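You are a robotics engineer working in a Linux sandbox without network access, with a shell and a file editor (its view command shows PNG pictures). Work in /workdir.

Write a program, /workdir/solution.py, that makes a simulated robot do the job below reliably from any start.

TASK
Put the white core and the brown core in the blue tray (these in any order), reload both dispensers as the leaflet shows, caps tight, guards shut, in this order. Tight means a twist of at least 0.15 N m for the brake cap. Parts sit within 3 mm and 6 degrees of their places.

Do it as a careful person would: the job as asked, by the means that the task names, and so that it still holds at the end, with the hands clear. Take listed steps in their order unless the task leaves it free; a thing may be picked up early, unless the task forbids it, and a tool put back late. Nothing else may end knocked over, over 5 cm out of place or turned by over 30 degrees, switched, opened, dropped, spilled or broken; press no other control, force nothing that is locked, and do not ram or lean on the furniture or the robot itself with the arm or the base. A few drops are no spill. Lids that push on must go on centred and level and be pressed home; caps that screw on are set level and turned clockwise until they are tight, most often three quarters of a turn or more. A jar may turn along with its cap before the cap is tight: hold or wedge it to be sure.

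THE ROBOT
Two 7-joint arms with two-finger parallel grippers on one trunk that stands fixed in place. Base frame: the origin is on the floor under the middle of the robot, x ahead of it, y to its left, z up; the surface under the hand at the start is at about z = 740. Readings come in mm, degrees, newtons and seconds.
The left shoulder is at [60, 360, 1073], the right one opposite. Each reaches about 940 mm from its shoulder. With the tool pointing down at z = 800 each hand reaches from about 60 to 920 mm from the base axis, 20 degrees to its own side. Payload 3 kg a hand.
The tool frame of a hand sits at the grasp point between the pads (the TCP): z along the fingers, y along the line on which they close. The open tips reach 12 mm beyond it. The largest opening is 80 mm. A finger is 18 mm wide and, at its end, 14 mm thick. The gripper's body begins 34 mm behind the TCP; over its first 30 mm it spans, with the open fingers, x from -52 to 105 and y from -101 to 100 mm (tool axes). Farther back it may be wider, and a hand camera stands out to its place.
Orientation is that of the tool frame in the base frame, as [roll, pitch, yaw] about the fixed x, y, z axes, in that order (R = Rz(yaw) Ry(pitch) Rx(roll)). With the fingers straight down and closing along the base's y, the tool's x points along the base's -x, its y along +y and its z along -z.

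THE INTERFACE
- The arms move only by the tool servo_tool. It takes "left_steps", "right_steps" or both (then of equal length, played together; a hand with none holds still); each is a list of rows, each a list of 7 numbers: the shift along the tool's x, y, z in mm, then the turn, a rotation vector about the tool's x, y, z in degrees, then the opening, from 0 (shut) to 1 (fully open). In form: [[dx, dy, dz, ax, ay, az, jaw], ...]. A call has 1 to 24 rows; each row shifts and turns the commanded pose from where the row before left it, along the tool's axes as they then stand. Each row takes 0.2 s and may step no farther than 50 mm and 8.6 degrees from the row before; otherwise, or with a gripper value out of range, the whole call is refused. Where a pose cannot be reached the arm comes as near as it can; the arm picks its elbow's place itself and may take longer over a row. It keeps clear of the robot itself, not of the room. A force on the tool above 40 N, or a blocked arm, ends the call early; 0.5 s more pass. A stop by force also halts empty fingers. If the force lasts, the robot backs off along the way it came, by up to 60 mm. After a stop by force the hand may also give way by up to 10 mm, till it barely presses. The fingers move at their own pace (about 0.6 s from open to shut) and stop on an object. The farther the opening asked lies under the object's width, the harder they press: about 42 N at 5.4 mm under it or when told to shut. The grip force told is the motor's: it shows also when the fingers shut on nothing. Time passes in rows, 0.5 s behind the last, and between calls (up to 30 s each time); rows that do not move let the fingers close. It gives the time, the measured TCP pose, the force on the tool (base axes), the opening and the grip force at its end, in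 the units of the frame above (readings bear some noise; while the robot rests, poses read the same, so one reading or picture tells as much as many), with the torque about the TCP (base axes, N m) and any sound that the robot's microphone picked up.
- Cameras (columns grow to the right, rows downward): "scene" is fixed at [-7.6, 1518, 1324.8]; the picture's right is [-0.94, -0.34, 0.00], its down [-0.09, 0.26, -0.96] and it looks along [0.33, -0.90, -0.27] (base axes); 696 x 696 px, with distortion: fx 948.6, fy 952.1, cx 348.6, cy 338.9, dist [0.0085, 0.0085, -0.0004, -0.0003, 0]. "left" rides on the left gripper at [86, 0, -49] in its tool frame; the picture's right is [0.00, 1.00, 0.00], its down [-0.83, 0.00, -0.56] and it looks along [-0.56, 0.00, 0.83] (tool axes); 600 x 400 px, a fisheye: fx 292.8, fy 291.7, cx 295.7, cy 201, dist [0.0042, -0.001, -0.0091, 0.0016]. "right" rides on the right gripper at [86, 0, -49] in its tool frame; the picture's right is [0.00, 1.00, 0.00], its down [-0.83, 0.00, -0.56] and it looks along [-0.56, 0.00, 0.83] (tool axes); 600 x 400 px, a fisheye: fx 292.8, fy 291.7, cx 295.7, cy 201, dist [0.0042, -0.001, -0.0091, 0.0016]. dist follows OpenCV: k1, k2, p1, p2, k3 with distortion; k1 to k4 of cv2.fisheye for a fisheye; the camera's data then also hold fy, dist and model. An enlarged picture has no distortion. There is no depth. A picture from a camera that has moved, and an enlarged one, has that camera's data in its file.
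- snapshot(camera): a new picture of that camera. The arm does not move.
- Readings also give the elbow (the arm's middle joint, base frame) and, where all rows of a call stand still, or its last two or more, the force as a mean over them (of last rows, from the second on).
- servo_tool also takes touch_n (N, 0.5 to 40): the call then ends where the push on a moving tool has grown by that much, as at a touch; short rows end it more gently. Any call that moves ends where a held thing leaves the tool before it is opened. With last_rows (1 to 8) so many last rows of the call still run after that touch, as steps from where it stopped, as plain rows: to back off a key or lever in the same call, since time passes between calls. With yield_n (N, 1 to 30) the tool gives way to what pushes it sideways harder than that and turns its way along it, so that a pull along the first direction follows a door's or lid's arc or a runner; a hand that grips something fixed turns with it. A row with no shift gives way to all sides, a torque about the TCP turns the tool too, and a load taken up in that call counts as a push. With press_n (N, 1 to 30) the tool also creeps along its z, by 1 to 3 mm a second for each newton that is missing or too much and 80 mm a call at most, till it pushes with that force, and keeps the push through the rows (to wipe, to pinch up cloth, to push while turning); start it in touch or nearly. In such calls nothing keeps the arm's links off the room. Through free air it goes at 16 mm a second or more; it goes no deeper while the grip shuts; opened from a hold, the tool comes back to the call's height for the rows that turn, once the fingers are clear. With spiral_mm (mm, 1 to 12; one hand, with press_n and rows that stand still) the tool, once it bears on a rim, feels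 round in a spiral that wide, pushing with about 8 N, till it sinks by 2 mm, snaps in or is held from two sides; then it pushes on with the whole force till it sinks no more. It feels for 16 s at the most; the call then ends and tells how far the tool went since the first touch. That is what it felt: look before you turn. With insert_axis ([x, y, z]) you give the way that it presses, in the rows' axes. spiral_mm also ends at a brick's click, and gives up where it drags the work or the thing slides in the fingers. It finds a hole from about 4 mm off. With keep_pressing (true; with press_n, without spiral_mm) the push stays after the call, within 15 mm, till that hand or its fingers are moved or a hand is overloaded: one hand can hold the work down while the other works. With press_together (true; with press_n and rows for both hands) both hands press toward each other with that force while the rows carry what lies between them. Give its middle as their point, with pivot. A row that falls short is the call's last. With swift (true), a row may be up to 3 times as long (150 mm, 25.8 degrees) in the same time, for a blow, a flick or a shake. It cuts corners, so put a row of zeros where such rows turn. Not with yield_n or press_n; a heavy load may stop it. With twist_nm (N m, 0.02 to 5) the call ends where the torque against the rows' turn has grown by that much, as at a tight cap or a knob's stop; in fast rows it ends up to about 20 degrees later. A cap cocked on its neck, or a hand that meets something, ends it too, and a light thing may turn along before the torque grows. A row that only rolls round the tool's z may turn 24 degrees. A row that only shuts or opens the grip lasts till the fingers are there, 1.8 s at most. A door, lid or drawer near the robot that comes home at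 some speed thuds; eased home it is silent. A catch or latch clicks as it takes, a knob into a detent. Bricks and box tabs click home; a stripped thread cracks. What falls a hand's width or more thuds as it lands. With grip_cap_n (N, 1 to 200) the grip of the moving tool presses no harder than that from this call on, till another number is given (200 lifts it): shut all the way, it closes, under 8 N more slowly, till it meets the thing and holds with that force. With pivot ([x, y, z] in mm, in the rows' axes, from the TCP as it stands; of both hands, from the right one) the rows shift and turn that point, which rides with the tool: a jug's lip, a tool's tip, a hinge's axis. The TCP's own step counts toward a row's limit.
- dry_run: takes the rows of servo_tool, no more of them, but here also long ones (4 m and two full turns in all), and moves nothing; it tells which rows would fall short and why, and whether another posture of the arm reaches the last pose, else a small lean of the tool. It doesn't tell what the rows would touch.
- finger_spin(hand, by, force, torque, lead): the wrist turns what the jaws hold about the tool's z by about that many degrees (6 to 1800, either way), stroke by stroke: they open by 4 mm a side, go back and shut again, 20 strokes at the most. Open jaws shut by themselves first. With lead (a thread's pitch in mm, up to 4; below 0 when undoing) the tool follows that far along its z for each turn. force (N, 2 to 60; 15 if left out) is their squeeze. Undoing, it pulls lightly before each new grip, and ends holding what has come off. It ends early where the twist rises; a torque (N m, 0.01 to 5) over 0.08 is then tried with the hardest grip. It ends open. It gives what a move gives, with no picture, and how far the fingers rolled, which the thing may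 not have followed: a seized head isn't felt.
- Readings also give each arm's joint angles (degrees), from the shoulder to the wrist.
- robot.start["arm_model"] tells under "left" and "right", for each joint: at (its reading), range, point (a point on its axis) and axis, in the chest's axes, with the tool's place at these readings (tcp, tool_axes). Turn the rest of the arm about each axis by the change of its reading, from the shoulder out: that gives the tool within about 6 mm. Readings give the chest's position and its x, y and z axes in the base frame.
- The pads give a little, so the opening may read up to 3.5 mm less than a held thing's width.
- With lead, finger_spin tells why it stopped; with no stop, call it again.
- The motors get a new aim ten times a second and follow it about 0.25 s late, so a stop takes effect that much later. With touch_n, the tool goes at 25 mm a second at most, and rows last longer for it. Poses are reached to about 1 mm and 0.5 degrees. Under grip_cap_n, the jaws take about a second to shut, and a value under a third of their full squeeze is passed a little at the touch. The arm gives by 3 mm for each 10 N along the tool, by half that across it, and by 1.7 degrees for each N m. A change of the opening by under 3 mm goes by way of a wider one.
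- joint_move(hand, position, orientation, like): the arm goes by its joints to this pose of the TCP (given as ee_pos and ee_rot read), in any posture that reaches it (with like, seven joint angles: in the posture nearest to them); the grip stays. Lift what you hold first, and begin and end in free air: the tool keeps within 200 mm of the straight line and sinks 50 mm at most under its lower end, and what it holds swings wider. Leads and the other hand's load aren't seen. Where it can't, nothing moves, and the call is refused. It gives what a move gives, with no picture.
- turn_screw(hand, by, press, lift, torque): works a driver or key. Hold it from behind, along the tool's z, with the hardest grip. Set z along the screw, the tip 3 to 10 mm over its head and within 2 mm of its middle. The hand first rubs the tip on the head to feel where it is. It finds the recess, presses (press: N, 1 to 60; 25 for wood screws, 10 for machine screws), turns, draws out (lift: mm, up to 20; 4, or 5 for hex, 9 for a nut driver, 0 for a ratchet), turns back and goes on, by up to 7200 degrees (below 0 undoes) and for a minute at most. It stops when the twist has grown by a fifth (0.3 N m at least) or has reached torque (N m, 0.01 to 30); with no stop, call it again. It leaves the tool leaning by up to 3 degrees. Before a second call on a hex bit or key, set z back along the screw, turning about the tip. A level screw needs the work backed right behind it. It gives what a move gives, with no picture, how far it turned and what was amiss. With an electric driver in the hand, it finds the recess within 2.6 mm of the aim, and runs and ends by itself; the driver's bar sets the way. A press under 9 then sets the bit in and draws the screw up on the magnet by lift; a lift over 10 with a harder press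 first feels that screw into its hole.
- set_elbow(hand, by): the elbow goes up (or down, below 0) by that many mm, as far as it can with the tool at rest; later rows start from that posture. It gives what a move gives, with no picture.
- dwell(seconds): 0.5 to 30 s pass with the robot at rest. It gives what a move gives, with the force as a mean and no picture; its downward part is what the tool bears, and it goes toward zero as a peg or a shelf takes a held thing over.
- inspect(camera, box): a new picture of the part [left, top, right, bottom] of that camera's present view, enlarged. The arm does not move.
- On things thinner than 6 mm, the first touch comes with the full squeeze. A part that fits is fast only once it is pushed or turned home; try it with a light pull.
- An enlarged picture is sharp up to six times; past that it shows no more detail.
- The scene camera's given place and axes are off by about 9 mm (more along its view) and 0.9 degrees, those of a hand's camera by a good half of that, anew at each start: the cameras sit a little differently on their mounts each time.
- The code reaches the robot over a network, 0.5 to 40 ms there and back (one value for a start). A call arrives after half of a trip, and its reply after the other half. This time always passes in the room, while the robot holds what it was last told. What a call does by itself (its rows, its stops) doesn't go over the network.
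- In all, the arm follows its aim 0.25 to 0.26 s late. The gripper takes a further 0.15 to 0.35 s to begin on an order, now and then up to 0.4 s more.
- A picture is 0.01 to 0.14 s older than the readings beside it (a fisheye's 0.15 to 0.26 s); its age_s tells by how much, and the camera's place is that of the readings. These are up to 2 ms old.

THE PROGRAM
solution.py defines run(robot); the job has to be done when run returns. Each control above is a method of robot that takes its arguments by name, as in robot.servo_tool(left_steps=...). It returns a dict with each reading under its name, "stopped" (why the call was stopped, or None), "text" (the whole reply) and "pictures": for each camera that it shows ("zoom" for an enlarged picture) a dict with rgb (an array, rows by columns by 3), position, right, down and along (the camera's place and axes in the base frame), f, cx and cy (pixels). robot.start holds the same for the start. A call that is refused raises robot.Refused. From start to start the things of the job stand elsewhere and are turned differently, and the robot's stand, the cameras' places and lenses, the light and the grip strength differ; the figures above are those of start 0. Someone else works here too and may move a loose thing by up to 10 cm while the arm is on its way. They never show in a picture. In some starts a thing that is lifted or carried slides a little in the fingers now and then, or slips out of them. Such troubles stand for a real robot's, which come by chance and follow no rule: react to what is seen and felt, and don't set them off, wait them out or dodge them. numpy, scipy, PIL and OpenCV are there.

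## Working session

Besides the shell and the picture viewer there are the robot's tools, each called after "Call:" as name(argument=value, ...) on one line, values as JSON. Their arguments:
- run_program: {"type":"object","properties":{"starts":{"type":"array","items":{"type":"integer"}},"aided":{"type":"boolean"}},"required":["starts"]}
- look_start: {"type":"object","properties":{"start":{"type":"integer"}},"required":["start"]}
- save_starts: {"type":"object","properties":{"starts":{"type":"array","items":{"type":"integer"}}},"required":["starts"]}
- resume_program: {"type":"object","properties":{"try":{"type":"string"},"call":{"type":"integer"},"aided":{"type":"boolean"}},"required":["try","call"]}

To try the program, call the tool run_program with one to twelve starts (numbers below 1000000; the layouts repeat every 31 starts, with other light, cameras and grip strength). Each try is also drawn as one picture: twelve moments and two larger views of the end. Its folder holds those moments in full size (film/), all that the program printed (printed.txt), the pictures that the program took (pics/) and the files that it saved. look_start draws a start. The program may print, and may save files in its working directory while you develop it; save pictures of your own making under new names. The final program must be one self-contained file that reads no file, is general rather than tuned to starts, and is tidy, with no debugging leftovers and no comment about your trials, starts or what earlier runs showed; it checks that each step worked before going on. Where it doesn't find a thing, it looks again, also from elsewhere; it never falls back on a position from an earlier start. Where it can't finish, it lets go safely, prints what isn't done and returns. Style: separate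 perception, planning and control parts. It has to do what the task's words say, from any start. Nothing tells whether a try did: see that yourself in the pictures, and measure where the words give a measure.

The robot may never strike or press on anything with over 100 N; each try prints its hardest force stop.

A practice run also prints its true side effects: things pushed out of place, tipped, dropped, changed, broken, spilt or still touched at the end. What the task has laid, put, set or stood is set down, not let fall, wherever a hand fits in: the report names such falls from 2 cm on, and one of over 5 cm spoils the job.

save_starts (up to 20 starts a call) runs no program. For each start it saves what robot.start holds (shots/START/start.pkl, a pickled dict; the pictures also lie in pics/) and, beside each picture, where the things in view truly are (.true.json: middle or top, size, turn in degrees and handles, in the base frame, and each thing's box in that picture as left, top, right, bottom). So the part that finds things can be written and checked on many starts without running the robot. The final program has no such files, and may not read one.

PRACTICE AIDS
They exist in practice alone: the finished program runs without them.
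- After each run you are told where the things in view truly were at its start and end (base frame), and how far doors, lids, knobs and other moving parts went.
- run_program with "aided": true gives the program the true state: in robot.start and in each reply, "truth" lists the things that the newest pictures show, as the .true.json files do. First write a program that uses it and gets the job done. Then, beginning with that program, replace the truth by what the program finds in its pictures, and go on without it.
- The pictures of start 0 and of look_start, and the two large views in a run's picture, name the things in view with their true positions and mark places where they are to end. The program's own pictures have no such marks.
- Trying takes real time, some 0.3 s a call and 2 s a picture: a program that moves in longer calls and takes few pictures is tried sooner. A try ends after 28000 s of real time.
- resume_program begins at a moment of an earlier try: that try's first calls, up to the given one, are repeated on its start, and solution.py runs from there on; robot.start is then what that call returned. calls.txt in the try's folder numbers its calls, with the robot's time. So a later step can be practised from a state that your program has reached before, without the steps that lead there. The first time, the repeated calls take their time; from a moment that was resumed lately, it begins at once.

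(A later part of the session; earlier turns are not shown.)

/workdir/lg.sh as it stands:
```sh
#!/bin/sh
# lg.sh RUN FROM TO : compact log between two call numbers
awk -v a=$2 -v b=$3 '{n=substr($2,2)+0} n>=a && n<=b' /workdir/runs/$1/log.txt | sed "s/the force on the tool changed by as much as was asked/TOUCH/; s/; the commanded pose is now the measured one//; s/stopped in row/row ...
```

Call:
run_program(starts=[27,28,29,41,42,43,47,49,52,55,56,61], aided=true)

```text
start 27: the program ran to its end; ended at 915 s after 469 calls; force stops 1, the hardest at 40 N; side effects: none; picture: runs/039_start27/film.png
truly, at the start (base frame, mm): white core middle [444.0, 196.0, 770.0], turned -175.0 degrees; scrap tray top [720.0, -424.0, 744.0], turned -98.0 degrees; brown core middle [489.0, -388.0, 770.0], turned 129.0 degrees; orange hand dispenser middle [455.0, 240.0, 770.0], turned -15.0 degrees; pressure roller middle [664.0, -235.0, 770.0], turned -107.0 degrees; yellow refill roll middle [462.0, -142.0, 757.0], turned 163.0 degrees; teal hand dispenser middle [517.0, -423.0, 770.0], turned -141.0 degrees; pressure roller middle [582.0, -205.0, 770.0], turned -47.0 degrees; red refill roll middle [435.0, 35.0, 757.0], turned 103.0 degrees; brake cap middle [649.0, 358.0, 751.0], turned -71.0 degrees; brake cap middle [712.0, 201.0, 751.0], turned -10.0 degrees; orange hand dispenser guard middle [548.0, 268.0, 770.0], turned to 70.0 degrees (shut 14.0, open 70.0); teal hand dispenser guard middle [486.0, -515.0, 770.0], turned to 70.0 degrees (shut 14.0, open 70.0); blue tray middle [720.0, -424.0, 755.0], turned -98.0 degrees
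truly, at the end (base frame, mm): white core middle [712.0, -471.0, 762.0], turned 67.0 degrees; scrap tray top [720.0, -424.0, 744.0], turned -98.0 degrees; brown core middle [728.0, -377.0, 762.0], turned -144.0 degrees; orange hand dispenser middle [638.0, 55.0, 782.0], turned -91.0 degrees; pressure roller middle [679.0, -132.0, 781.0], turned -15.0 degrees; yellow refill roll middle [593.0, 56.0, 781.0], turned -19.0 degrees; teal hand dispenser middle [638.0, -135.0, 782.0], turned -90.0 degrees; pressure roller middle [680.0, 58.0, 781.0], turned 77.0 degrees; red refill roll middle [593.0, -135.0, 781.0], turned 103.0 degrees; brake cap middle [593.0, 55.0, 810.0], turned -81.0 degrees; brake cap middle [593.0, -135.0, 810.0], turned 176.0 degrees; end stop middle [585.0, -760.0, 773.0], turned -90.0 degrees; blue tray middle [720.0, -424.0, 755.0], turned -98.0 degrees
truly, parts that move: orange hand dispenser guard turns from 14 (shut) to 70 (open) degrees: 70 at the start, 8.9 to 73.9 on the way, 8.9 at the end; teal hand dispenser guard turns from 14 (shut) to 70 (open) degrees: 70 at the start, 9.3 to 70.6 on the way, 9.3 at the end
Trouble: the left arm was stopped (stopped in row 1 (left hand): the force on the tool passed its limit at 40 N (the readings are from after the stop); the commanded pose is now the measured one)
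All done.
time 915 calls 469 pictures 64

start 28: the program ran to its end; ended at 892 s after 453 calls; force stops 0; side effects: none; picture: runs/039_start28/film.png
truly, at the start (base frame, mm): white core middle [510.0, 349.0, 770.0], turned 52.0 degrees; scrap tray top [703.0, -458.0, 744.0], turned -79.0 degrees; brown core middle [518.0, -462.0, 770.0], turned -46.0 degrees; orange hand dispenser middle [534.0, 311.0, 770.0], turned -148.0 degrees; pressure roller middle [638.0, -257.0, 770.0], turned 124.0 degrees; yellow refill roll middle [454.0, -150.0, 757.0], turned 90.0 degrees; teal hand dispenser middle [487.0, -430.0, 770.0], turned 44.0 degrees; pressure roller middle [478.0, -61.0, 758.0], turned -142.0 degrees; red refill roll middle [427.0, 111.0, 757.0], turned -140.0 degrees; brake cap middle [723.0, 398.0, 751.0], turned -40.0 degrees; brake cap middle [768.0, 236.0, 751.0], turned -95.0 degrees; orange hand dispenser guard middle [492.0, 224.0, 770.0], turned to 70.0 degrees (shut 14.0, open 70.0); teal hand dispenser guard middle [510.0, -336.0, 770.0], turned to 70.0 degrees (shut 14.0, open 70.0); leaflet middle [844.0, -80.0, 873.0], turned -90.0 degrees; blue tray middle [703.0, -458.0, 755.0], turned -79.0 degrees
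truly, at the end (base frame, mm): white core middle [713.0, -505.0, 762.0], turned -80.0 degrees; scrap tray top [703.0, -458.0, 744.0], turned -79.0 degrees; brown core middle [694.0, -411.0, 762.0], turned 46.0 degrees; orange hand dispenser middle [639.0, 55.0, 782.0], turned -90.0 degrees; pressure roller middle [680.0, 59.0, 781.0], turned 66.0 degrees; yellow refill roll middle [594.0, 55.0, 781.0], turned -90.0 degrees; teal hand dispenser middle [638.0, -135.0, 782.0], turned -91.0 degrees; pressure roller middle [680.0, -131.0, 781.0], turned -70.0 degrees; red refill roll middle [593.0, -134.0, 781.0], turned -63.0 degrees; brake cap middle [594.0, 55.0, 810.0], turned -50.0 degrees; brake cap middle [593.0, -134.0, 810.0], turned 71.0 degrees; blue tray middle [703.0, -458.0, 755.0], turned -79.0 degrees; end stop middle [585.0, -760.0, 773.0], turned -90.0 degrees
truly, parts that move: orange hand dispenser guard turns from 14 (shut) to 70 (open) degrees: 70 at the start, 9.3 to 70.3 on the way, 9.3 at the end; teal hand dispenser guard turns from 14 (shut) to 70 (open) degrees: 70 at the start, 6.9 to 70 on the way, 6.9 at the end; door lever turns from 0 (shut) to 40 (open) degrees: -0 at the start, -0 to -0 on the way, -0 at the end
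All done.
time 892 calls 453 pictures 58

start 29: the program ran to its end; ended at 897 s after 464 calls; force stops 0; side effects: none; picture: runs/039_start29/film.png
truly, at the start (base frame, mm): white core middle [521.0, 450.0, 770.0], turned 33.0 degrees; scrap tray top [735.0, -329.0, 744.0], turned -87.0 degrees; brown core middle [493.0, -329.0, 770.0], turned -148.0 degrees; orange hand dispenser middle [531.0, 406.0, 770.0], turned -167.0 degrees; pressure roller middle [746.0, 21.0, 770.0], turned 148.0 degrees; yellow refill roll middle [499.0, -10.0, 757.0], turned -111.0 degrees; teal hand dispenser middle [532.0, -305.0, 770.0], turned -58.0 degrees; pressure roller middle [678.0, -27.0, 770.0], turned 52.0 degrees; red refill roll middle [495.0, 218.0, 757.0], turned -172.0 degrees; brake cap middle [733.0, 480.0, 751.0], turned 0.0 degrees; brake cap middle [726.0, 343.0, 751.0], turned 122.0 degrees; orange hand dispenser guard middle [462.0, 338.0, 770.0], turned to 70.0 degrees (shut 14.0, open 70.0); teal hand dispenser guard middle [619.0, -347.0, 770.0], turned to 70.0 degrees (shut 14.0, open 70.0); blue tray middle [735.0, -329.0, 755.0], turned -87.0 degrees; leaflet middle [893.0, 24.0, 873.0], turned -88.0 degrees
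truly, at the end (base frame, mm): white core middle [732.0, -281.0, 762.0], turned -98.0 degrees; scrap tray top [735.0, -329.0, 744.0], turned -87.0 degrees; brown core middle [738.0, -376.0, 762.0], turned -141.0 degrees; orange hand dispenser middle [688.0, 155.0, 782.0], turned -91.0 degrees; pressure roller middle [730.0, 158.0, 781.0], turned 90.0 degrees; yellow refill roll middle [643.0, 155.0, 781.0], turned 62.0 degrees; teal hand dispenser middle [688.0, -35.0, 782.0], turned -91.0 degrees; pressure roller middle [730.0, -31.0, 781.0], turned 142.0 degrees; red refill roll middle [643.0, -34.0, 781.0], turned -19.0 degrees; brake cap middle [643.0, 155.0, 810.0], turned -10.0 degrees; brake cap middle [643.0, -35.0, 810.0], turned 112.0 degrees; end stop middle [635.0, -660.0, 773.0], turned -90.0 degrees; steel roller middle [510.0, -800.0, 763.0], turned 0.0 degrees
truly, parts that move: orange hand dispenser guard turns from 14 (shut) to 70 (open) degrees: 70 at the start, 6.3 to 78.2 on the way, 6.3 at the end; teal hand dispenser guard turns from 14 (shut) to 70 (open) degrees: 70 at the start, 5.3 to 70.5 on the way, 5.3 at the end; door lever turns from 0 (shut) to 40 (open) degrees: -0 at the start, -0 to -0 on the way, -0 at the end
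All done.
time 897 calls 464 pictures 63

start 41: the program ran to its end; ended at 1288 s after 640 calls; force stops 0; side effects: none; picture: runs/039_start41/film.png
truly, at the start (base frame, mm): white core middle [553.0, 476.0, 770.0], turned 169.0 degrees; scrap tray top [822.0, -323.0, 744.0], turned -90.0 degrees; brown core middle [651.0, -234.0, 770.0], turned 109.0 degrees; orange hand dispenser middle [577.0, 515.0, 770.0], turned -31.0 degrees; pressure roller middle [607.0, -150.0, 748.0], turned -157.0 degrees; yellow refill roll middle [538.0, 14.0, 757.0], turned 89.0 degrees; teal hand dispenser middle [666.0, -277.0, 770.0], turned -161.0 degrees; pressure roller middle [732.0, -11.0, 770.0], turned -127.0 degrees; red refill roll middle [551.0, 316.0, 757.0], turned 94.0 degrees; brake cap middle [730.0, 435.0, 751.0], turned -3.0 degrees; brake cap middle [889.0, 391.0, 751.0], turned 79.0 degrees; teal hand dispenser guard middle [605.0, -352.0, 770.0], turned to 70.0 degrees (shut 14.0, open 70.0); orange hand dispenser guard middle [673.0, 517.0, 770.0], turned to 70.0 degrees (shut 14.0, open 70.0); blue tray middle [822.0, -323.0, 755.0], turned -90.0 degrees
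truly, at the end (base frame, mm): white core middle [822.0, -275.0, 762.0], turned 54.0 degrees; scrap tray top [822.0, -323.0, 744.0], turned -90.0 degrees; brown core middle [820.0, -370.0, 762.0], turned 40.0 degrees; orange hand dispenser middle [738.0, 206.0, 782.0], turned -91.0 degrees; pressure roller middle [779.0, 18.0, 781.0], turned -94.0 degrees; yellow refill roll middle [693.0, 207.0, 781.0], turned -100.0 degrees; teal hand dispenser middle [738.0, 14.0, 782.0], turned -90.0 degrees; pressure roller middle [780.0, 210.0, 781.0], turned 97.0 degrees; red refill roll middle [693.0, 15.0, 781.0], turned 94.0 degrees; brake cap middle [693.0, 15.0, 810.0], turned -14.0 degrees; brake cap middle [693.0, 206.0, 810.0], turned 70.0 degrees; end stop middle [685.0, -610.0, 773.0], turned -90.0 degrees; steel roller middle [560.0, -750.0, 763.0], turned 0.0 degrees; steel roller middle [610.0, -750.0, 763.0], turned 0.0 degrees
truly, parts that move: teal hand dispenser guard turns from 14 (shut) to 70 (open) degrees: 70 at the start, 5.4 to 70.3 on the way, 5.4 at the end; orange hand dispenser guard turns from 14 (shut) to 70 (open) degrees: 70 at the start, 4.7 to 73.6 on the way, 4.7 at the end
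Trouble: it slipped out of the fingers
Trouble: it slipped out of the fingers
Trouble: things are not where they were
Trouble: it does not go into a free place
Trouble: it slipped out of the fingers
Trouble: the left arm fell short
All done.
time 1288 calls 640 pictures 88

start 42: the program ran to its end; ended at 941 s after 479 calls; force stops 0; side effects: none; picture: runs/039_start42/film.png
truly, at the start (base frame, mm): white core middle [599.0, 381.0, 770.0], turned 21.0 degrees; scrap tray top [783.0, -399.0, 744.0], turned -93.0 degrees; brown core middle [543.0, -368.0, 770.0], turned 167.0 degrees; orange hand dispenser middle [600.0, 336.0, 770.0], turned -179.0 degrees; pressure roller middle [755.0, -9.0, 770.0], turned -86.0 degrees; yellow refill roll middle [460.0, -89.0, 757.0], turned 160.0 degrees; teal hand dispenser middle [587.0, -378.0, 770.0], turned -103.0 degrees; pressure roller middle [721.0, -43.0, 770.0], turned 95.0 degrees; red refill roll middle [502.0, 85.0, 757.0], turned -153.0 degrees; brake cap middle [806.0, 277.0, 751.0], turned 139.0 degrees; brake cap middle [483.0, 375.0, 751.0], turned -87.0 degrees; orange hand dispenser guard middle [519.0, 283.0, 770.0], turned to 70.0 degrees (shut 14.0, open 70.0); teal hand dispenser guard middle [618.0, -470.0, 770.0], turned to 70.0 degrees (shut 14.0, open 70.0); blue tray middle [783.0, -399.0, 755.0], turned -93.0 degrees
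truly, at the end (base frame, mm): white core middle [787.0, -353.0, 762.0], turned 45.0 degrees; scrap tray top [783.0, -399.0, 744.0], turned -93.0 degrees; brown core middle [780.0, -447.0, 762.0], turned -141.0 degrees; orange hand dispenser middle [687.0, 104.0, 782.0], turned -90.0 degrees; pressure roller middle [729.0, 108.0, 781.0], turned -151.0 degrees; yellow refill roll middle [642.0, 105.0, 781.0], turned -21.0 degrees; teal hand dispenser middle [688.0, -85.0, 782.0], turned -91.0 degrees; pressure roller middle [729.0, -81.0, 781.0], turned -171.0 degrees; red refill roll middle [642.0, -85.0, 781.0], turned -142.0 degrees; brake cap middle [643.0, -85.0, 810.0], turned 127.0 degrees; brake cap middle [642.0, 104.0, 810.0], turned -97.0 degrees; end stop middle [635.0, -710.0, 773.0], turned -90.0 degrees
truly, parts that move: orange hand dispenser guard turns from 14 (shut) to 70 (open) degrees: 70 at the start, 6.2 to 81.5 on the way, 6.2 at the end; teal hand dispenser guard turns from 14 (shut) to 70 (open) degrees: 70 at the start, 7.4 to 70.6 on the way, 7.4 at the end; door lever turns from 0 (shut) to 40 (open) degrees: -0 at the start, -0 to -0 on the way, -0 at the end
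All done.
time 941 calls 479 pictures 63

start 43: the program ran to its end; ended at 1003 s after 498 calls; force stops 0; side effects: none; picture: runs/039_start43/film.png
truly, at the start (base frame, mm): white core middle [538.0, 416.0, 770.0], turned 120.0 degrees; scrap tray top [812.0, -282.0, 744.0], turned -78.0 degrees; brown core middle [578.0, -253.0, 770.0], turned 154.0 degrees; orange hand dispenser middle [583.0, 424.0, 770.0], turned -80.0 degrees; pressure roller middle [734.0, 53.0, 770.0], turned -33.0 degrees; yellow refill roll middle [568.0, 31.0, 757.0], turned -94.0 degrees; teal hand dispenser middle [618.0, -273.0, 770.0], turned -116.0 degrees; pressure roller middle [787.0, -47.0, 770.0], turned -102.0 degrees; red refill roll middle [541.0, 240.0, 757.0], turned 60.0 degrees; brake cap middle [893.0, 494.0, 751.0], turned 166.0 degrees; brake cap middle [779.0, 409.0, 751.0], turned 92.0 degrees; teal hand dispenser guard middle [628.0, -369.0, 770.0], turned to 70.0 degrees (shut 14.0, open 70.0); orange hand dispenser guard middle [647.0, 352.0, 770.0], turned to 70.0 degrees (shut 14.0, open 70.0); blue tray middle [812.0, -282.0, 755.0], turned -78.0 degrees
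truly, at the end (base frame, mm): white core middle [801.0, -237.0, 762.0], turned -131.0 degrees; scrap tray top [812.0, -282.0, 744.0], turned -78.0 degrees; brown core middle [818.0, -329.0, 762.0], turned 50.0 degrees; orange hand dispenser middle [738.0, 205.0, 782.0], turned -90.0 degrees; pressure roller middle [780.0, 209.0, 781.0], turned -83.0 degrees; yellow refill roll middle [692.0, 204.0, 781.0], turned 91.0 degrees; teal hand dispenser middle [738.0, 15.0, 782.0], turned -91.0 degrees; pressure roller middle [780.0, 18.0, 781.0], turned -166.0 degrees; red refill roll middle [693.0, 15.0, 781.0], turned -127.0 degrees; brake cap middle [693.0, 205.0, 810.0], turned 161.0 degrees; brake cap middle [693.0, 15.0, 810.0], turned 82.0 degrees; end stop middle [685.0, -610.0, 773.0], turned -90.0 degrees; steel roller middle [560.0, -750.0, 763.0], turned 0.0 degrees; steel roller middle [610.0, -750.0, 763.0], turned 0.0 degrees
truly, parts that move: teal hand dispenser guard turns from 14 (shut) to 70 (open) degrees: 70 at the start, 5.6 to 70 on the way, 5.6 at the end; orange hand dispenser guard turns from 14 (shut) to 70 (open) degrees: 70 at the start, 8.8 to 70.5 on the way, 8.8 at the end; door lever turns from 0 (shut) to 40 (open) degrees: -0 at the start, -0 to -0 on the way, -0 at the end
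All done.
time 1004 calls 498 pictures 75

start 47: the program ran to its end; ended at 853 s after 426 calls; force stops 0; side effects: none; picture: runs/039_start47/film.png
truly, at the start (base frame, mm): white core middle [459.0, 355.0, 770.0], turned -144.0 degrees; scrap tray top [824.0, -354.0, 744.0], turned -95.0 degrees; brown core middle [548.0, -291.0, 770.0], turned 132.0 degrees; orange hand dispenser middle [446.0, 398.0, 770.0], turned 16.0 degrees; pressure roller middle [634.0, 17.0, 770.0], turned -173.0 degrees; yellow refill roll middle [468.0, 16.0, 757.0], turned -134.0 degrees; teal hand dispenser middle [578.0, -325.0, 770.0], turned -138.0 degrees; pressure roller middle [693.0, -85.0, 770.0], turned 25.0 degrees; red refill roll middle [496.0, 185.0, 757.0], turned -8.0 degrees; brake cap middle [749.0, 456.0, 751.0], turned 16.0 degrees; brake cap middle [804.0, 304.0, 751.0], turned 83.0 degrees; orange hand dispenser guard middle [511.0, 470.0, 770.0], turned to 70.0 degrees (shut 14.0, open 70.0); teal hand dispenser guard middle [551.0, -418.0, 770.0], turned to 70.0 degrees (shut 14.0, open 70.0); blue tray middle [824.0, -354.0, 755.0], turned -95.0 degrees
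truly, at the end (base frame, mm): white core middle [820.0, -401.0, 762.0], turned 80.0 degrees; scrap tray top [824.0, -354.0, 744.0], turned -95.0 degrees; brown core middle [827.0, -306.0, 762.0], turned -36.0 degrees; orange hand dispenser middle [688.0, 155.0, 782.0], turned -91.0 degrees; pressure roller middle [730.0, 158.0, 781.0], turned -84.0 degrees; yellow refill roll middle [643.0, 155.0, 781.0], turned -128.0 degrees; teal hand dispenser middle [688.0, -35.0, 782.0], turned -90.0 degrees; pressure roller middle [730.0, -31.0, 781.0], turned 127.0 degrees; red refill roll middle [643.0, -34.0, 781.0], turned -21.0 degrees; brake cap middle [643.0, 155.0, 810.0], turned 7.0 degrees; brake cap middle [643.0, -35.0, 810.0], turned 71.0 degrees; end stop middle [635.0, -660.0, 773.0], turned -90.0 degrees; steel roller middle [510.0, -800.0, 763.0], turned 0.0 degrees
truly, parts that move: orange hand dispenser guard turns from 14 (shut) to 70 (open) degrees: 70 at the start, 5.3 to 74.1 on the way, 5.3 at the end; teal hand dispenser guard turns from 14 (shut) to 70 (open) degrees: 70 at the start, 4.5 to 70.4 on the way, 4.5 at the end; light switch rocker turns from -7 (shut) to 7 (open) degrees: 7 at the start, 7 to 7 on the way, 7 at the end
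All done.
time 853 calls 426 pictures 60

start 49: the program ran to its end; ended at 1089 s after 540 calls; force stops 1, the hardest at 40 N; side effects: none; picture: runs/039_start49/film.png
truly, at the start (base frame, mm): white core middle [412.0, 294.0, 770.0], turned -176.0 degrees; scrap tray top [648.0, -391.0, 744.0], turned -123.0 degrees; brown core middle [402.0, -312.0, 770.0], turned 120.0 degrees; orange hand dispenser middle [424.0, 337.0, 770.0], turned -16.0 degrees; pressure roller middle [514.0, -101.0, 770.0], turned -35.0 degrees; yellow refill roll middle [398.0, -50.0, 757.0], turned 81.0 degrees; teal hand dispenser middle [424.0, -351.0, 770.0], turned -150.0 degrees; pressure roller middle [588.0, 11.0, 770.0], turned 40.0 degrees; red refill roll middle [390.0, 130.0, 757.0], turned -79.0 degrees; brake cap middle [694.0, 386.0, 751.0], turned -60.0 degrees; brake cap middle [695.0, 246.0, 751.0], turned 101.0 degrees; orange hand dispenser guard middle [517.0, 364.0, 770.0], turned to 70.0 degrees (shut 14.0, open 70.0); leaflet middle [794.0, -30.0, 873.0], turned -90.0 degrees; blue tray middle [648.0, -391.0, 755.0], turned -123.0 degrees; teal hand dispenser guard middle [379.0, -437.0, 770.0], turned to 70.0 degrees (shut 14.0, open 70.0)
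truly, at the end (base frame, mm): white core middle [623.0, -431.0, 762.0], turned -139.0 degrees; scrap tray top [648.0, -391.0, 744.0], turned -123.0 degrees; brown core middle [674.0, -350.0, 762.0], turned -8.0 degrees; orange hand dispenser middle [588.0, 105.0, 782.0], turned -91.0 degrees; pressure roller middle [630.0, -81.0, 781.0], turned 28.0 degrees; yellow refill roll middle [543.0, 107.0, 781.0], turned 103.0 degrees; teal hand dispenser middle [588.0, -85.0, 782.0], turned -91.0 degrees; pressure roller middle [631.0, 108.0, 781.0], turned -28.0 degrees; red refill roll middle [542.0, -85.0, 781.0], turned -33.0 degrees; brake cap middle [543.0, 106.0, 810.0], turned -70.0 degrees; brake cap middle [543.0, -84.0, 810.0], turned 179.0 degrees; end stop middle [535.0, -710.0, 773.0], turned -90.0 degrees; blue tray middle [648.0, -391.0, 755.0], turned -123.0 degrees
truly, parts that move: orange hand dispenser guard turns from 14 (shut) to 70 (open) degrees: 70 at the start, 5.8 to 70.7 on the way, 5.8 at the end; teal hand dispenser guard turns from 14 (shut) to 70 (open) degrees: 70 at the start, 5.7 to 95 on the way, 5.7 at the end
Trouble: it hangs askew in the fingers
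Trouble: the right arm was stopped (stopped in row 1 (right hand): the force on the tool passed its limit at 40 N (the readings are from after the stop); the commanded pose is now the measured one)
Trouble: it slipped out of the fingers
Trouble: the left arm fell short
All done.
time 1089 calls 540 pictures 75

start 52: the program ran to its end; ended at 929 s after 435 calls; force stops 0; side effects: none; picture: runs/039_start52/film.png
truly, at the start (base frame, mm): white core middle [616.0, 224.0, 770.0], turned 117.0 degrees; scrap tray top [891.0, -408.0, 744.0], turned -70.0 degrees; brown core middle [663.0, -420.0, 770.0], turned -122.0 degrees; orange hand dispenser middle [661.0, 229.0, 770.0], turned -83.0 degrees; pressure roller middle [801.0, 78.0, 770.0], turned -51.0 degrees; yellow refill roll middle [654.0, -100.0, 757.0], turned 90.0 degrees; teal hand dispenser middle [687.0, -382.0, 770.0], turned -32.0 degrees; pressure roller middle [565.0, -142.0, 758.0], turned -103.0 degrees; red refill roll middle [606.0, 60.0, 757.0], turned 96.0 degrees; brake cap middle [790.0, 385.0, 751.0], turned 20.0 degrees; brake cap middle [902.0, 259.0, 751.0], turned 79.0 degrees; orange hand dispenser guard middle [721.0, 154.0, 770.0], turned to 70.0 degrees (shut 14.0, open 70.0); teal hand dispenser guard middle [784.0, -382.0, 770.0], turned to 70.0 degrees (shut 14.0, open 70.0)
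truly, at the end (base frame, mm): white core middle [872.0, -364.0, 762.0], turned 104.0 degrees; scrap tray top [891.0, -408.0, 744.0], turned -70.0 degrees; brown core middle [904.0, -455.0, 762.0], turned -124.0 degrees; orange hand dispenser middle [839.0, 105.0, 782.0], turned -90.0 degrees; pressure roller middle [881.0, -80.0, 781.0], turned 41.0 degrees; yellow refill roll middle [794.0, 105.0, 781.0], turned 90.0 degrees; teal hand dispenser middle [839.0, -84.0, 782.0], turned -90.0 degrees; pressure roller middle [881.0, 109.0, 781.0], turned -61.0 degrees; red refill roll middle [794.0, -85.0, 781.0], turned -90.0 degrees; brake cap middle [794.0, 105.0, 810.0], turned 147.0 degrees; brake cap middle [794.0, -84.0, 810.0], turned 42.0 degrees
truly, parts that move: orange hand dispenser guard turns from 14 (shut) to 70 (open) degrees: 70 at the start, 5.3 to 70 on the way, 5.3 at the end; teal hand dispenser guard turns from 14 (shut) to 70 (open) degrees: 70 at the start, 5.3 to 74.2 on the way, 5.3 at the end
All done.
time 929 calls 435 pictures 57

start 55: the program ran to its end; ended at 888 s after 442 calls; force stops 0; side effects: none; picture: runs/039_start55/film.png
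truly, at the start (base frame, mm): white core middle [593.0, 357.0, 770.0], turned 179.0 degrees; scrap tray top [698.0, -364.0, 744.0], turned -89.0 degrees; brown core middle [563.0, -349.0, 770.0], turned -2.0 degrees; orange hand dispenser middle [609.0, 399.0, 770.0], turned -21.0 degrees; pressure roller middle [696.0, -150.0, 770.0], turned -121.0 degrees; yellow refill roll middle [494.0, -54.0, 757.0], turned 87.0 degrees; teal hand dispenser middle [518.0, -348.0, 770.0], turned 88.0 degrees; pressure roller middle [542.0, 50.0, 758.0], turned -155.0 degrees; red refill roll middle [500.0, 189.0, 757.0], turned -47.0 degrees; brake cap middle [803.0, 431.0, 751.0], turned -97.0 degrees; brake cap middle [762.0, 315.0, 751.0], turned 80.0 degrees; orange hand dispenser guard middle [704.0, 417.0, 770.0], turned to 70.0 degrees (shut 14.0, open 70.0); teal hand dispenser guard middle [469.0, -264.0, 770.0], turned to 70.0 degrees (shut 14.0, open 70.0); blue tray middle [698.0, -364.0, 755.0], turned -89.0 degrees; leaflet middle [894.0, 20.0, 873.0], turned -90.0 degrees; light switch rocker middle [983.0, 400.0, 1193.0], turned to 7.0 degrees (shut -7.0, open 7.0)
truly, at the end (base frame, mm): white core middle [697.0, -316.0, 762.0], turned 79.0 degrees; scrap tray top [698.0, -364.0, 744.0], turned -89.0 degrees; brown core middle [697.0, -413.0, 762.0], turned 38.0 degrees; orange hand dispenser middle [688.0, 155.0, 782.0], turned -90.0 degrees; pressure roller middle [730.0, -32.0, 781.0], turned -18.0 degrees; yellow refill roll middle [643.0, 156.0, 781.0], turned -80.0 degrees; teal hand dispenser middle [688.0, -35.0, 782.0], turned -91.0 degrees; pressure roller middle [730.0, 159.0, 781.0], turned 144.0 degrees; red refill roll middle [643.0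, -34.0, 781.0], turned 108.0 degrees; brake cap middle [643.0, 155.0, 810.0], turned -114.0 degrees; brake cap middle [643.0, -34.0, 810.0], turned 70.0 degrees; end stop middle [635.0, -660.0, 773.0], turned -90.0 degrees; steel roller middle [510.0, -800.0, 763.0], turned 0.0 degrees; blue tray middle [698.0, -364.0, 755.0], turned -89.0 degrees
truly, parts that move: orange hand dispenser guard turns from 14 (shut) to 70 (open) degrees: 70 at the start, 5.9 to 72.6 on the way, 5.9 at the end; teal hand dispenser guard turns from 14 (shut) to 70 (open) degrees: 70 at the start, 6.1 to 70 on the way, 6.1 at the end; light switch rocker turns from -7 (shut) to 7 (open) degrees: 7 at the start, 7 to 7 on the way, 7 at the end; door lever turns from 0 (shut) to 40 (open) degrees: -0 at the start, -0 to -0 on the way, -0 at the end
All done.
time 888 calls 442 pictures 62

start 56: the program ran to its end; ended at 948 s after 492 calls; force stops 0; side effects: none; picture: runs/039_start56/film.png
truly, at the start (base frame, mm): white core middle [606.0, 429.0, 770.0], turned -101.0 degrees; scrap tray top [853.0, -286.0, 744.0], turned -72.0 degrees; brown core middle [577.0, -213.0, 770.0], turned 0.0 degrees; orange hand dispenser middle [568.0, 452.0, 770.0], turned 59.0 degrees; pressure roller middle [787.0, 75.0, 770.0], turned -49.0 degrees; yellow refill roll middle [527.0, 24.0, 757.0], turned 89.0 degrees; teal hand dispenser middle [532.0, -213.0, 770.0], turned 90.0 degrees; pressure roller middle [743.0, 105.0, 770.0], turned 8.0 degrees; red refill roll middle [542.0, 181.0, 757.0], turned -108.0 degrees; brake cap middle [925.0, 462.0, 751.0], turned -176.0 degrees; brake cap middle [787.0, 383.0, 751.0], turned -24.0 degrees; orange hand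 dispenser guard middle [567.0, 549.0, 770.0], turned to 70.0 degrees (shut 14.0, open 70.0); teal hand dispenser guard middle [481.0, -130.0, 770.0], turned to 70.0 degrees (shut 14.0, open 70.0); blue tray middle [853.0, -286.0, 755.0], turned -72.0 degrees
truly, at the end (base frame, mm): white core middle [867.0, -332.0, 762.0], turned 65.0 degrees; scrap tray top [853.0, -286.0, 744.0], turned -72.0 degrees; brown core middle [837.0, -240.0, 762.0], turned 154.0 degrees; orange hand dispenser middle [738.0, 205.0, 782.0], turned -91.0 degrees; pressure roller middle [781.0, 18.0, 781.0], turned -147.0 degrees; yellow refill roll middle [694.0, 205.0, 781.0], turned -90.0 degrees; teal hand dispenser middle [738.0, 15.0, 782.0], turned -91.0 degrees; pressure roller middle [780.0, 209.0, 781.0], turned -58.0 degrees; red refill roll middle [693.0, 15.0, 781.0], turned 47.0 degrees; brake cap middle [693.0, 206.0, 810.0], turned -172.0 degrees; brake cap middle [693.0, 15.0, 810.0], turned -35.0 degrees; end stop middle [685.0, -610.0, 773.0], turned -90.0 degrees; steel roller middle [560.0, -750.0, 763.0], turned 0.0 degrees; steel roller middle [610.0, -750.0, 763.0], turned 0.0 degrees
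truly, parts that move: orange hand dispenser guard turns from 14 (shut) to 70 (open) degrees: 70 at the start, 5.4 to 75.2 on the way, 5.4 at the end; teal hand dispenser guard turns from 14 (shut) to 70 (open) degrees: 70 at the start, 6.8 to 70 on the way, 6.8 at the end; light switch rocker turns from -7 (shut) to 7 (open) degrees: 7 at the start, 7 to 7 on the way, 7 at the end
All done.
time 948 calls 492 pictures 64

start 61: the program ran to its end; ended at 903 s after 446 calls; force stops 0; side effects: none; picture: runs/039_start61/film.png
truly, at the start (base frame, mm): white core middle [550.0, 357.0, 770.0], turned -49.0 degrees; scrap tray top [791.0, -415.0, 744.0], turned -85.0 degrees; brown core middle [500.0, -305.0, 770.0], turned 180.0 degrees; orange hand dispenser middle [508.0, 341.0, 770.0], turned 111.0 degrees; pressure roller middle [571.0, -232.0, 754.0], turned -85.0 degrees; yellow refill roll middle [497.0, -54.0, 757.0], turned 94.0 degrees; teal hand dispenser middle [545.0, -305.0, 770.0], turned -90.0 degrees; pressure roller middle [561.0, -385.0, 758.0], turned -155.0 degrees; red refill roll middle [504.0, 134.0, 757.0], turned -140.0 degrees; brake cap middle [688.0, 286.0, 751.0], turned -117.0 degrees; brake cap middle [919.0, 267.0, 751.0], turned 13.0 degrees; teal hand dispenser guard middle [596.0, -387.0, 770.0], turned to 70.0 degrees (shut 14.0, open 70.0); orange hand dispenser guard middle [431.0, 400.0, 770.0], turned to 70.0 degrees (shut 14.0, open 70.0); leaflet middle [894.0, -30.0, 873.0], turned -90.0 degrees; blue tray middle [791.0, -415.0, 755.0], turned -85.0 degrees
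truly, at the end (base frame, mm): white core middle [786.0, -368.0, 762.0], turned -95.0 degrees; scrap tray top [791.0, -415.0, 744.0], turned -85.0 degrees; brown core middle [797.0, -463.0, 762.0], turned -24.0 degrees; orange hand dispenser middle [688.0, 104.0, 782.0], turned -91.0 degrees; pressure roller middle [730.0, -82.0, 781.0], turned -166.0 degrees; yellow refill roll middle [643.0, 104.0, 781.0], turned -15.0 degrees; teal hand dispenser middle [687.0, -85.0, 782.0], turned -91.0 degrees; pressure roller middle [730.0, 108.0, 781.0], turned -66.0 degrees; red refill roll middle [643.0, -85.0, 781.0], turned -158.0 degrees; brake cap middle [642.0, -84.0, 810.0], turned -127.0 degrees; brake cap middle [643.0, 105.0, 810.0], turned 0.0 degrees; end stop middle [635.0, -710.0, 773.0], turned -90.0 degrees
truly, parts that move: teal hand dispenser guard turns from 14 (shut) to 70 (open) degrees: 70 at the start, 5.4 to 70 on the way, 5.4 at the end; orange hand dispenser guard turns from 14 (shut) to 70 (open) degrees: 70 at the start, 6.6 to 75.8 on the way, 6.6 at the end; door lever turns from 0 (shut) to 40 (open) degrees: -0 at the start, -0 to -0 on the way, -0 at the end
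Trouble: it slipped out of the fingers
All done.
time 903 calls 446 pictures 61
```

```bash
cd /workdir; n=$(grep "passed its limit" runs/039_start27/log.txt | head -1 | sed 's/^[^#]*#\([0-9]*\).*/\1/'); ./lg.sh 039_start27 $((n-9)) $((n+6)) 210; echo; n=$(grep "passed its limit" runs/039_start49/log.txt | head -1 | sed 's/^[^#]*#\([0-9]*\).*/\1/'); ./lg.sh 039_start49 $((n-22)) $((n+6)) 210
```

```text
 498.4 #281 snap 47 right
 498.4 #281 guard the teal dispenser 69.7
 498.4 #281 guard the orange dispenser 73.1
 498.4 #281 see the orange dispenser: [592.5 55.4 752.2] yaw 0.1 tilt 0.0 guard 73 | err [-0.3 0.4 -4.8] true tilt 0 yaw err 0.1 moved [-0.3 -0.2 0. ]
 498.4 #281 see the yellow roll: [592.9 56.2 764.2] yaw -179.9 tilt 0.0 | err [-0.1 0.2 0.7] true tilt 0 moved [0.1 0.6 0. ]
 498.4 #281 SEE-OTHER the black roller: [679.3 58.7 764.2] yaw 126.1 tilt 0.0 | err [ 0.3 -0.3 1.2] true tilt 0 moved [-0.4 1.1 0. ]
 498.4 #281 = set_down True
 498.4 #281 > empty_hands False
 498.4 #281 PRINT Working on: a cap onto the teal dispenser
 498.4 #281 > carry the grey cap its place on the stud
 498.4 #281 > pick the grey cap [cost 0.0 spare 83 in 1 open 40]
 503.4 #282 . R 17 [ 381.5 -479.2 1025.6] [ 179.8 0.3 -179.7] F [-0.4 0.5 0. ] w 33.9 J [ 1 -36 -22] 
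 507.5 #283 . L 16 [711.2 199.2 823.4] [-179.9 0.1 -179.9] F [0.2 0.6 0.7] w 39.5 J [22 40 -9] 
 508.5 #285 snap 48 left
 508.5 #285 see the grey cap: [711.8 201.1 740. ] yaw 0.0 tilt 0.0 | err [-0.2 0.1 0.5] true tilt 0 moved [0.1 0.2 0. ]
 509.5 #286 . L 2 [711. 199.4 821.8] [-179.9 0.1 -179.9] F [-0.3 0.1 0.2] w 39.5 J [22 40 -9] 
 510.4 #287 . L 2 [711.6 201. 820.3] [-179.9 0.1 -179.9] F [-0.2 0.3 0.1] w 39.5 J [22 40 -9] 
 513.7 #288 . L 14 t4 [712.7 202.1 755.3] [ 180. 0.1 -179.9] F [-1.1 0.9 2.6] w 39.5 J [22 48 -9] 
 514.6 #289 . L 2 [713.1 202.3 755.5] [ 180. 0.1 -179.9] F [ 0. -0.2 -0.1] w 29.1 J [22 48 -9] row 1 the force on the tool passed its limit at 40 N (the readings are from after the stop) 
 514.6 #289 ! pick Trouble the left arm was stopped (row 1 the force on the tool passed its limit at 40 N (the readings are from after the stop))
 514.6 #289 ! carry Trouble the left arm was stopped (row 1 the force on the tool passed its limit at 40 N (the readings are from after the stop))
 514.6 #289 PRINT Trouble: the left arm was stopped (row 1 the force on the tool passed its limit at 40 N (the readings are from after the stop))
 514.6 #289 > empty_hands False
 520.5 #290 . L 24 [688.4 190.8 983. ] [-179.9 -10.1 21.2] F [0.3 0.3 0.3] w 80.2 J [ 2 19 14] 
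 521.2 #291 . L 1 [688.5 191.2 983.1] [180. -10.1 21.4] F [ 0.3 -0.3 0.9] w 80.2 J [ 2 19 14] 
 522.2 #293 snap 49 left
 526.5 #294 . L 16 [724.8 178.9 982.8] [-179.9 -9.9 121.6] F [-0.2 -0.5 -0.3] w 80.2 J [17 34 -1] 

 196.4 #103 . R 2 [ 514.6 -100.7 820.9] [-179.9 -0.2 180. ] F [-0.4 0.5 -0.2] w 27.0 J [ 40 22 -10] 
 197.3 #104 . R 2 [ 513.3 -100.6 820.7] [-179.9 -0.2 180. ] F [-0.3 -0.5 0.3] w 27.0 J [ 40 21 -10] 
 199.6 #105 . R 9 t4 [ 512.7 -100.4 781.1] [-179.9 -0.2 180. ] F [0.1 0.4 0.5] w 27.0 J [39 27 -8] 
 200.9 #106 . R 2 [ 512.7 -100.4 781.1] [-179.9 -0.2 180. ] F [ 0. -0.4 -1.2] w 16.4 J [39 27 -8] 
 202.7 #107 . R 6 [ 513.2 -100.4 827. ] [-179.9 -0.2 180. ] F [ 0.9 0.1 -0.8] w 16.4 J [ 40 20 -10] 
 202.7 #107 > set_down right a free place
 206.4 #108 . R 11 [ 458.2 -113.2 840.6] [-180. -0.3 -113.9] F [0.1 0.2 0.3] w 16.4 J [31 12 0] 
 207.4 #110 snap 25 right
 207.4 #110 in hand share 0.77 n 28 moved [-0.2 0.1 0.8] the black roller: [ 458.4 -112.4 812.3] yaw 66.1 tilt 0.3 | err [-0.6 -0.3 0.3] true tilt 0
 209.8 #111 . R 5 [ 446.1 -143. 839.1] [ 180. -0.2 -113.8] F [ 0.4 0.3 -0.7] w 16.4 J [29 9 0] 
 212.8 #112 . R 14 t4 [ 444.7 -143.7 789.7] [ 180. -0.3 -113.8] F [-0.8 0.3 0.1] w 0.0 J [30 18 -1] row 12 TOUCH; the commanded pose now lies on the row's line, as far along as the tool got 
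 215.1 #113 . R 6 [ 457.8 -113.9 840. ] [ 180. -0.3 -113.8] F [-0.3 0.1 0.6] w 0.0 J [32 12 0] 
 216.1 #115 snap 26 right
 216.1 #115 in hand share 0.00 n 8 moved [ 0.3 -0.1 2.5] the black roller: [ 458.2 -113.2 814.2] yaw 66.1 tilt 0.3 | err [ 8.2 32.9 74.2] true tilt 0
 220.4 #116 . R 14 [ 416.7 -129.5 841.2] [-179.9 -0.1 -24. ] F [0.3 0.7 1.1] w 0.0 J [18 7 13] 
 221.4 #118 snap 27 right
 221.4 #118 in hand share 0.00 n 0 moved [ 0. -0. 0.] the black roller: [ 415.8 -129.3 812.9] yaw 155.9 tilt 0.1 | err [-34.3 16.6 72.9] true tilt 0
 227.3 #119 . R 24 [ 474.3 -154. 840.5] [-179.9 0. 156. ] F [ 0.3 0.2 -0.8] w 0.0 J [ 40 12 -12] 
 228.0 #120 . R 1 [ 474.1 -154.1 840.4] [-179.9 0. 156.2] F [-0.6 0.7 0.4] w 0.0 J [ 40 12 -12] 
 229.0 #122 snap 28 right
 229.0 #122 in hand share 0.00 n 0 moved [ 0. 0. -0.] the black roller: [ 475.1 -154.3 812.1] yaw -23.9 tilt 0.1 | err [25.1 -8.2 72.1] true tilt 0
 229.0 #122 ! set_down Trouble it hangs askew in the fingers
 229.0 #122 ! carry Trouble it hangs askew in the fingers
 229.0 #122 PRINT Trouble: it hangs askew in the fingers
 229.0 #122 > empty_hands False
 229.0 #122 > put_aside right
 233.9 #123 . R 14 [ 445.1 -142.3 839.4] [-179.7 0. -114. ] F [-0.5 -0.1 0. ] w 0.0 J [28 9 1] 
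 237.0 #124 . R 22 t4 [ 444.8 -142.7 788.2] [-179.8 0. -114. ] F [0.2 0.1 0.4] w 0.0 J [28 18 1] row 13 TOUCH; the commanded pose now lies on the row's line, as far along as the tool got 
 237.9 #125 . R 2 [ 445.4 -144.4 788.2] [-179.7 -0.2 -114.1] F [-0.4 0.1 -0.2] w 26.9 J [28 18 0] row 1 the force on the tool passed its limit at 40 N (the readings are from after the stop) 
 237.9 #125 ! empty_hands Trouble the right arm was stopped (row 1 the force on the tool passed its limit at 40 N (the readings are from after the stop))
 237.9 #125 PRINT Trouble: the right arm was stopped (row 1 the force on the tool passed its limit at 40 N (the readings are from after the stop))
 237.9 #125 > empty_hands False
 237.9 #125 > carry the teal dispenser its nest
 237.9 #125 > pick the teal dispenser [cost 4.3 spare 14 in 1 open 24]
 241.5 #126 . R 12 [ 400.2 -311.8 835.5] [-179.8 10.1 -59.3] F [-0.1 -0.6 0.5] w 24.0 J [3 0 4] 
 242.5 #128 snap 29 right
 242.5 #128 see the teal dispenser: [ 401.8 -312.6 739.8] yaw -59.9 tilt 0.0 guard 70 | err [-1. 1.2 -5.2] true tilt 0 yaw err 0.1 moved [0.3 0.1 0. ]
 243.5 #129 . R 2 [ 401.8 -311. 831.4] [-179.8 10.1 -59.8] F [0. 0.1 0.1] w 24.0 J [3 0 4] 
 244.5 #130 . R 2 [ 402. -312.4 831.7] [-179.8 10.1 -59.9] F [ 0. -0.3 -0.2] w 24.0 J [3 0 4] 
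 247.2 #131 . R 11 t4 [ 402.7 -311.9 779.8] [-179.8 10.1 -59.9] F [-0.4 -0.9 -0.3] w 24.0 J [ 2 12 7] 
```

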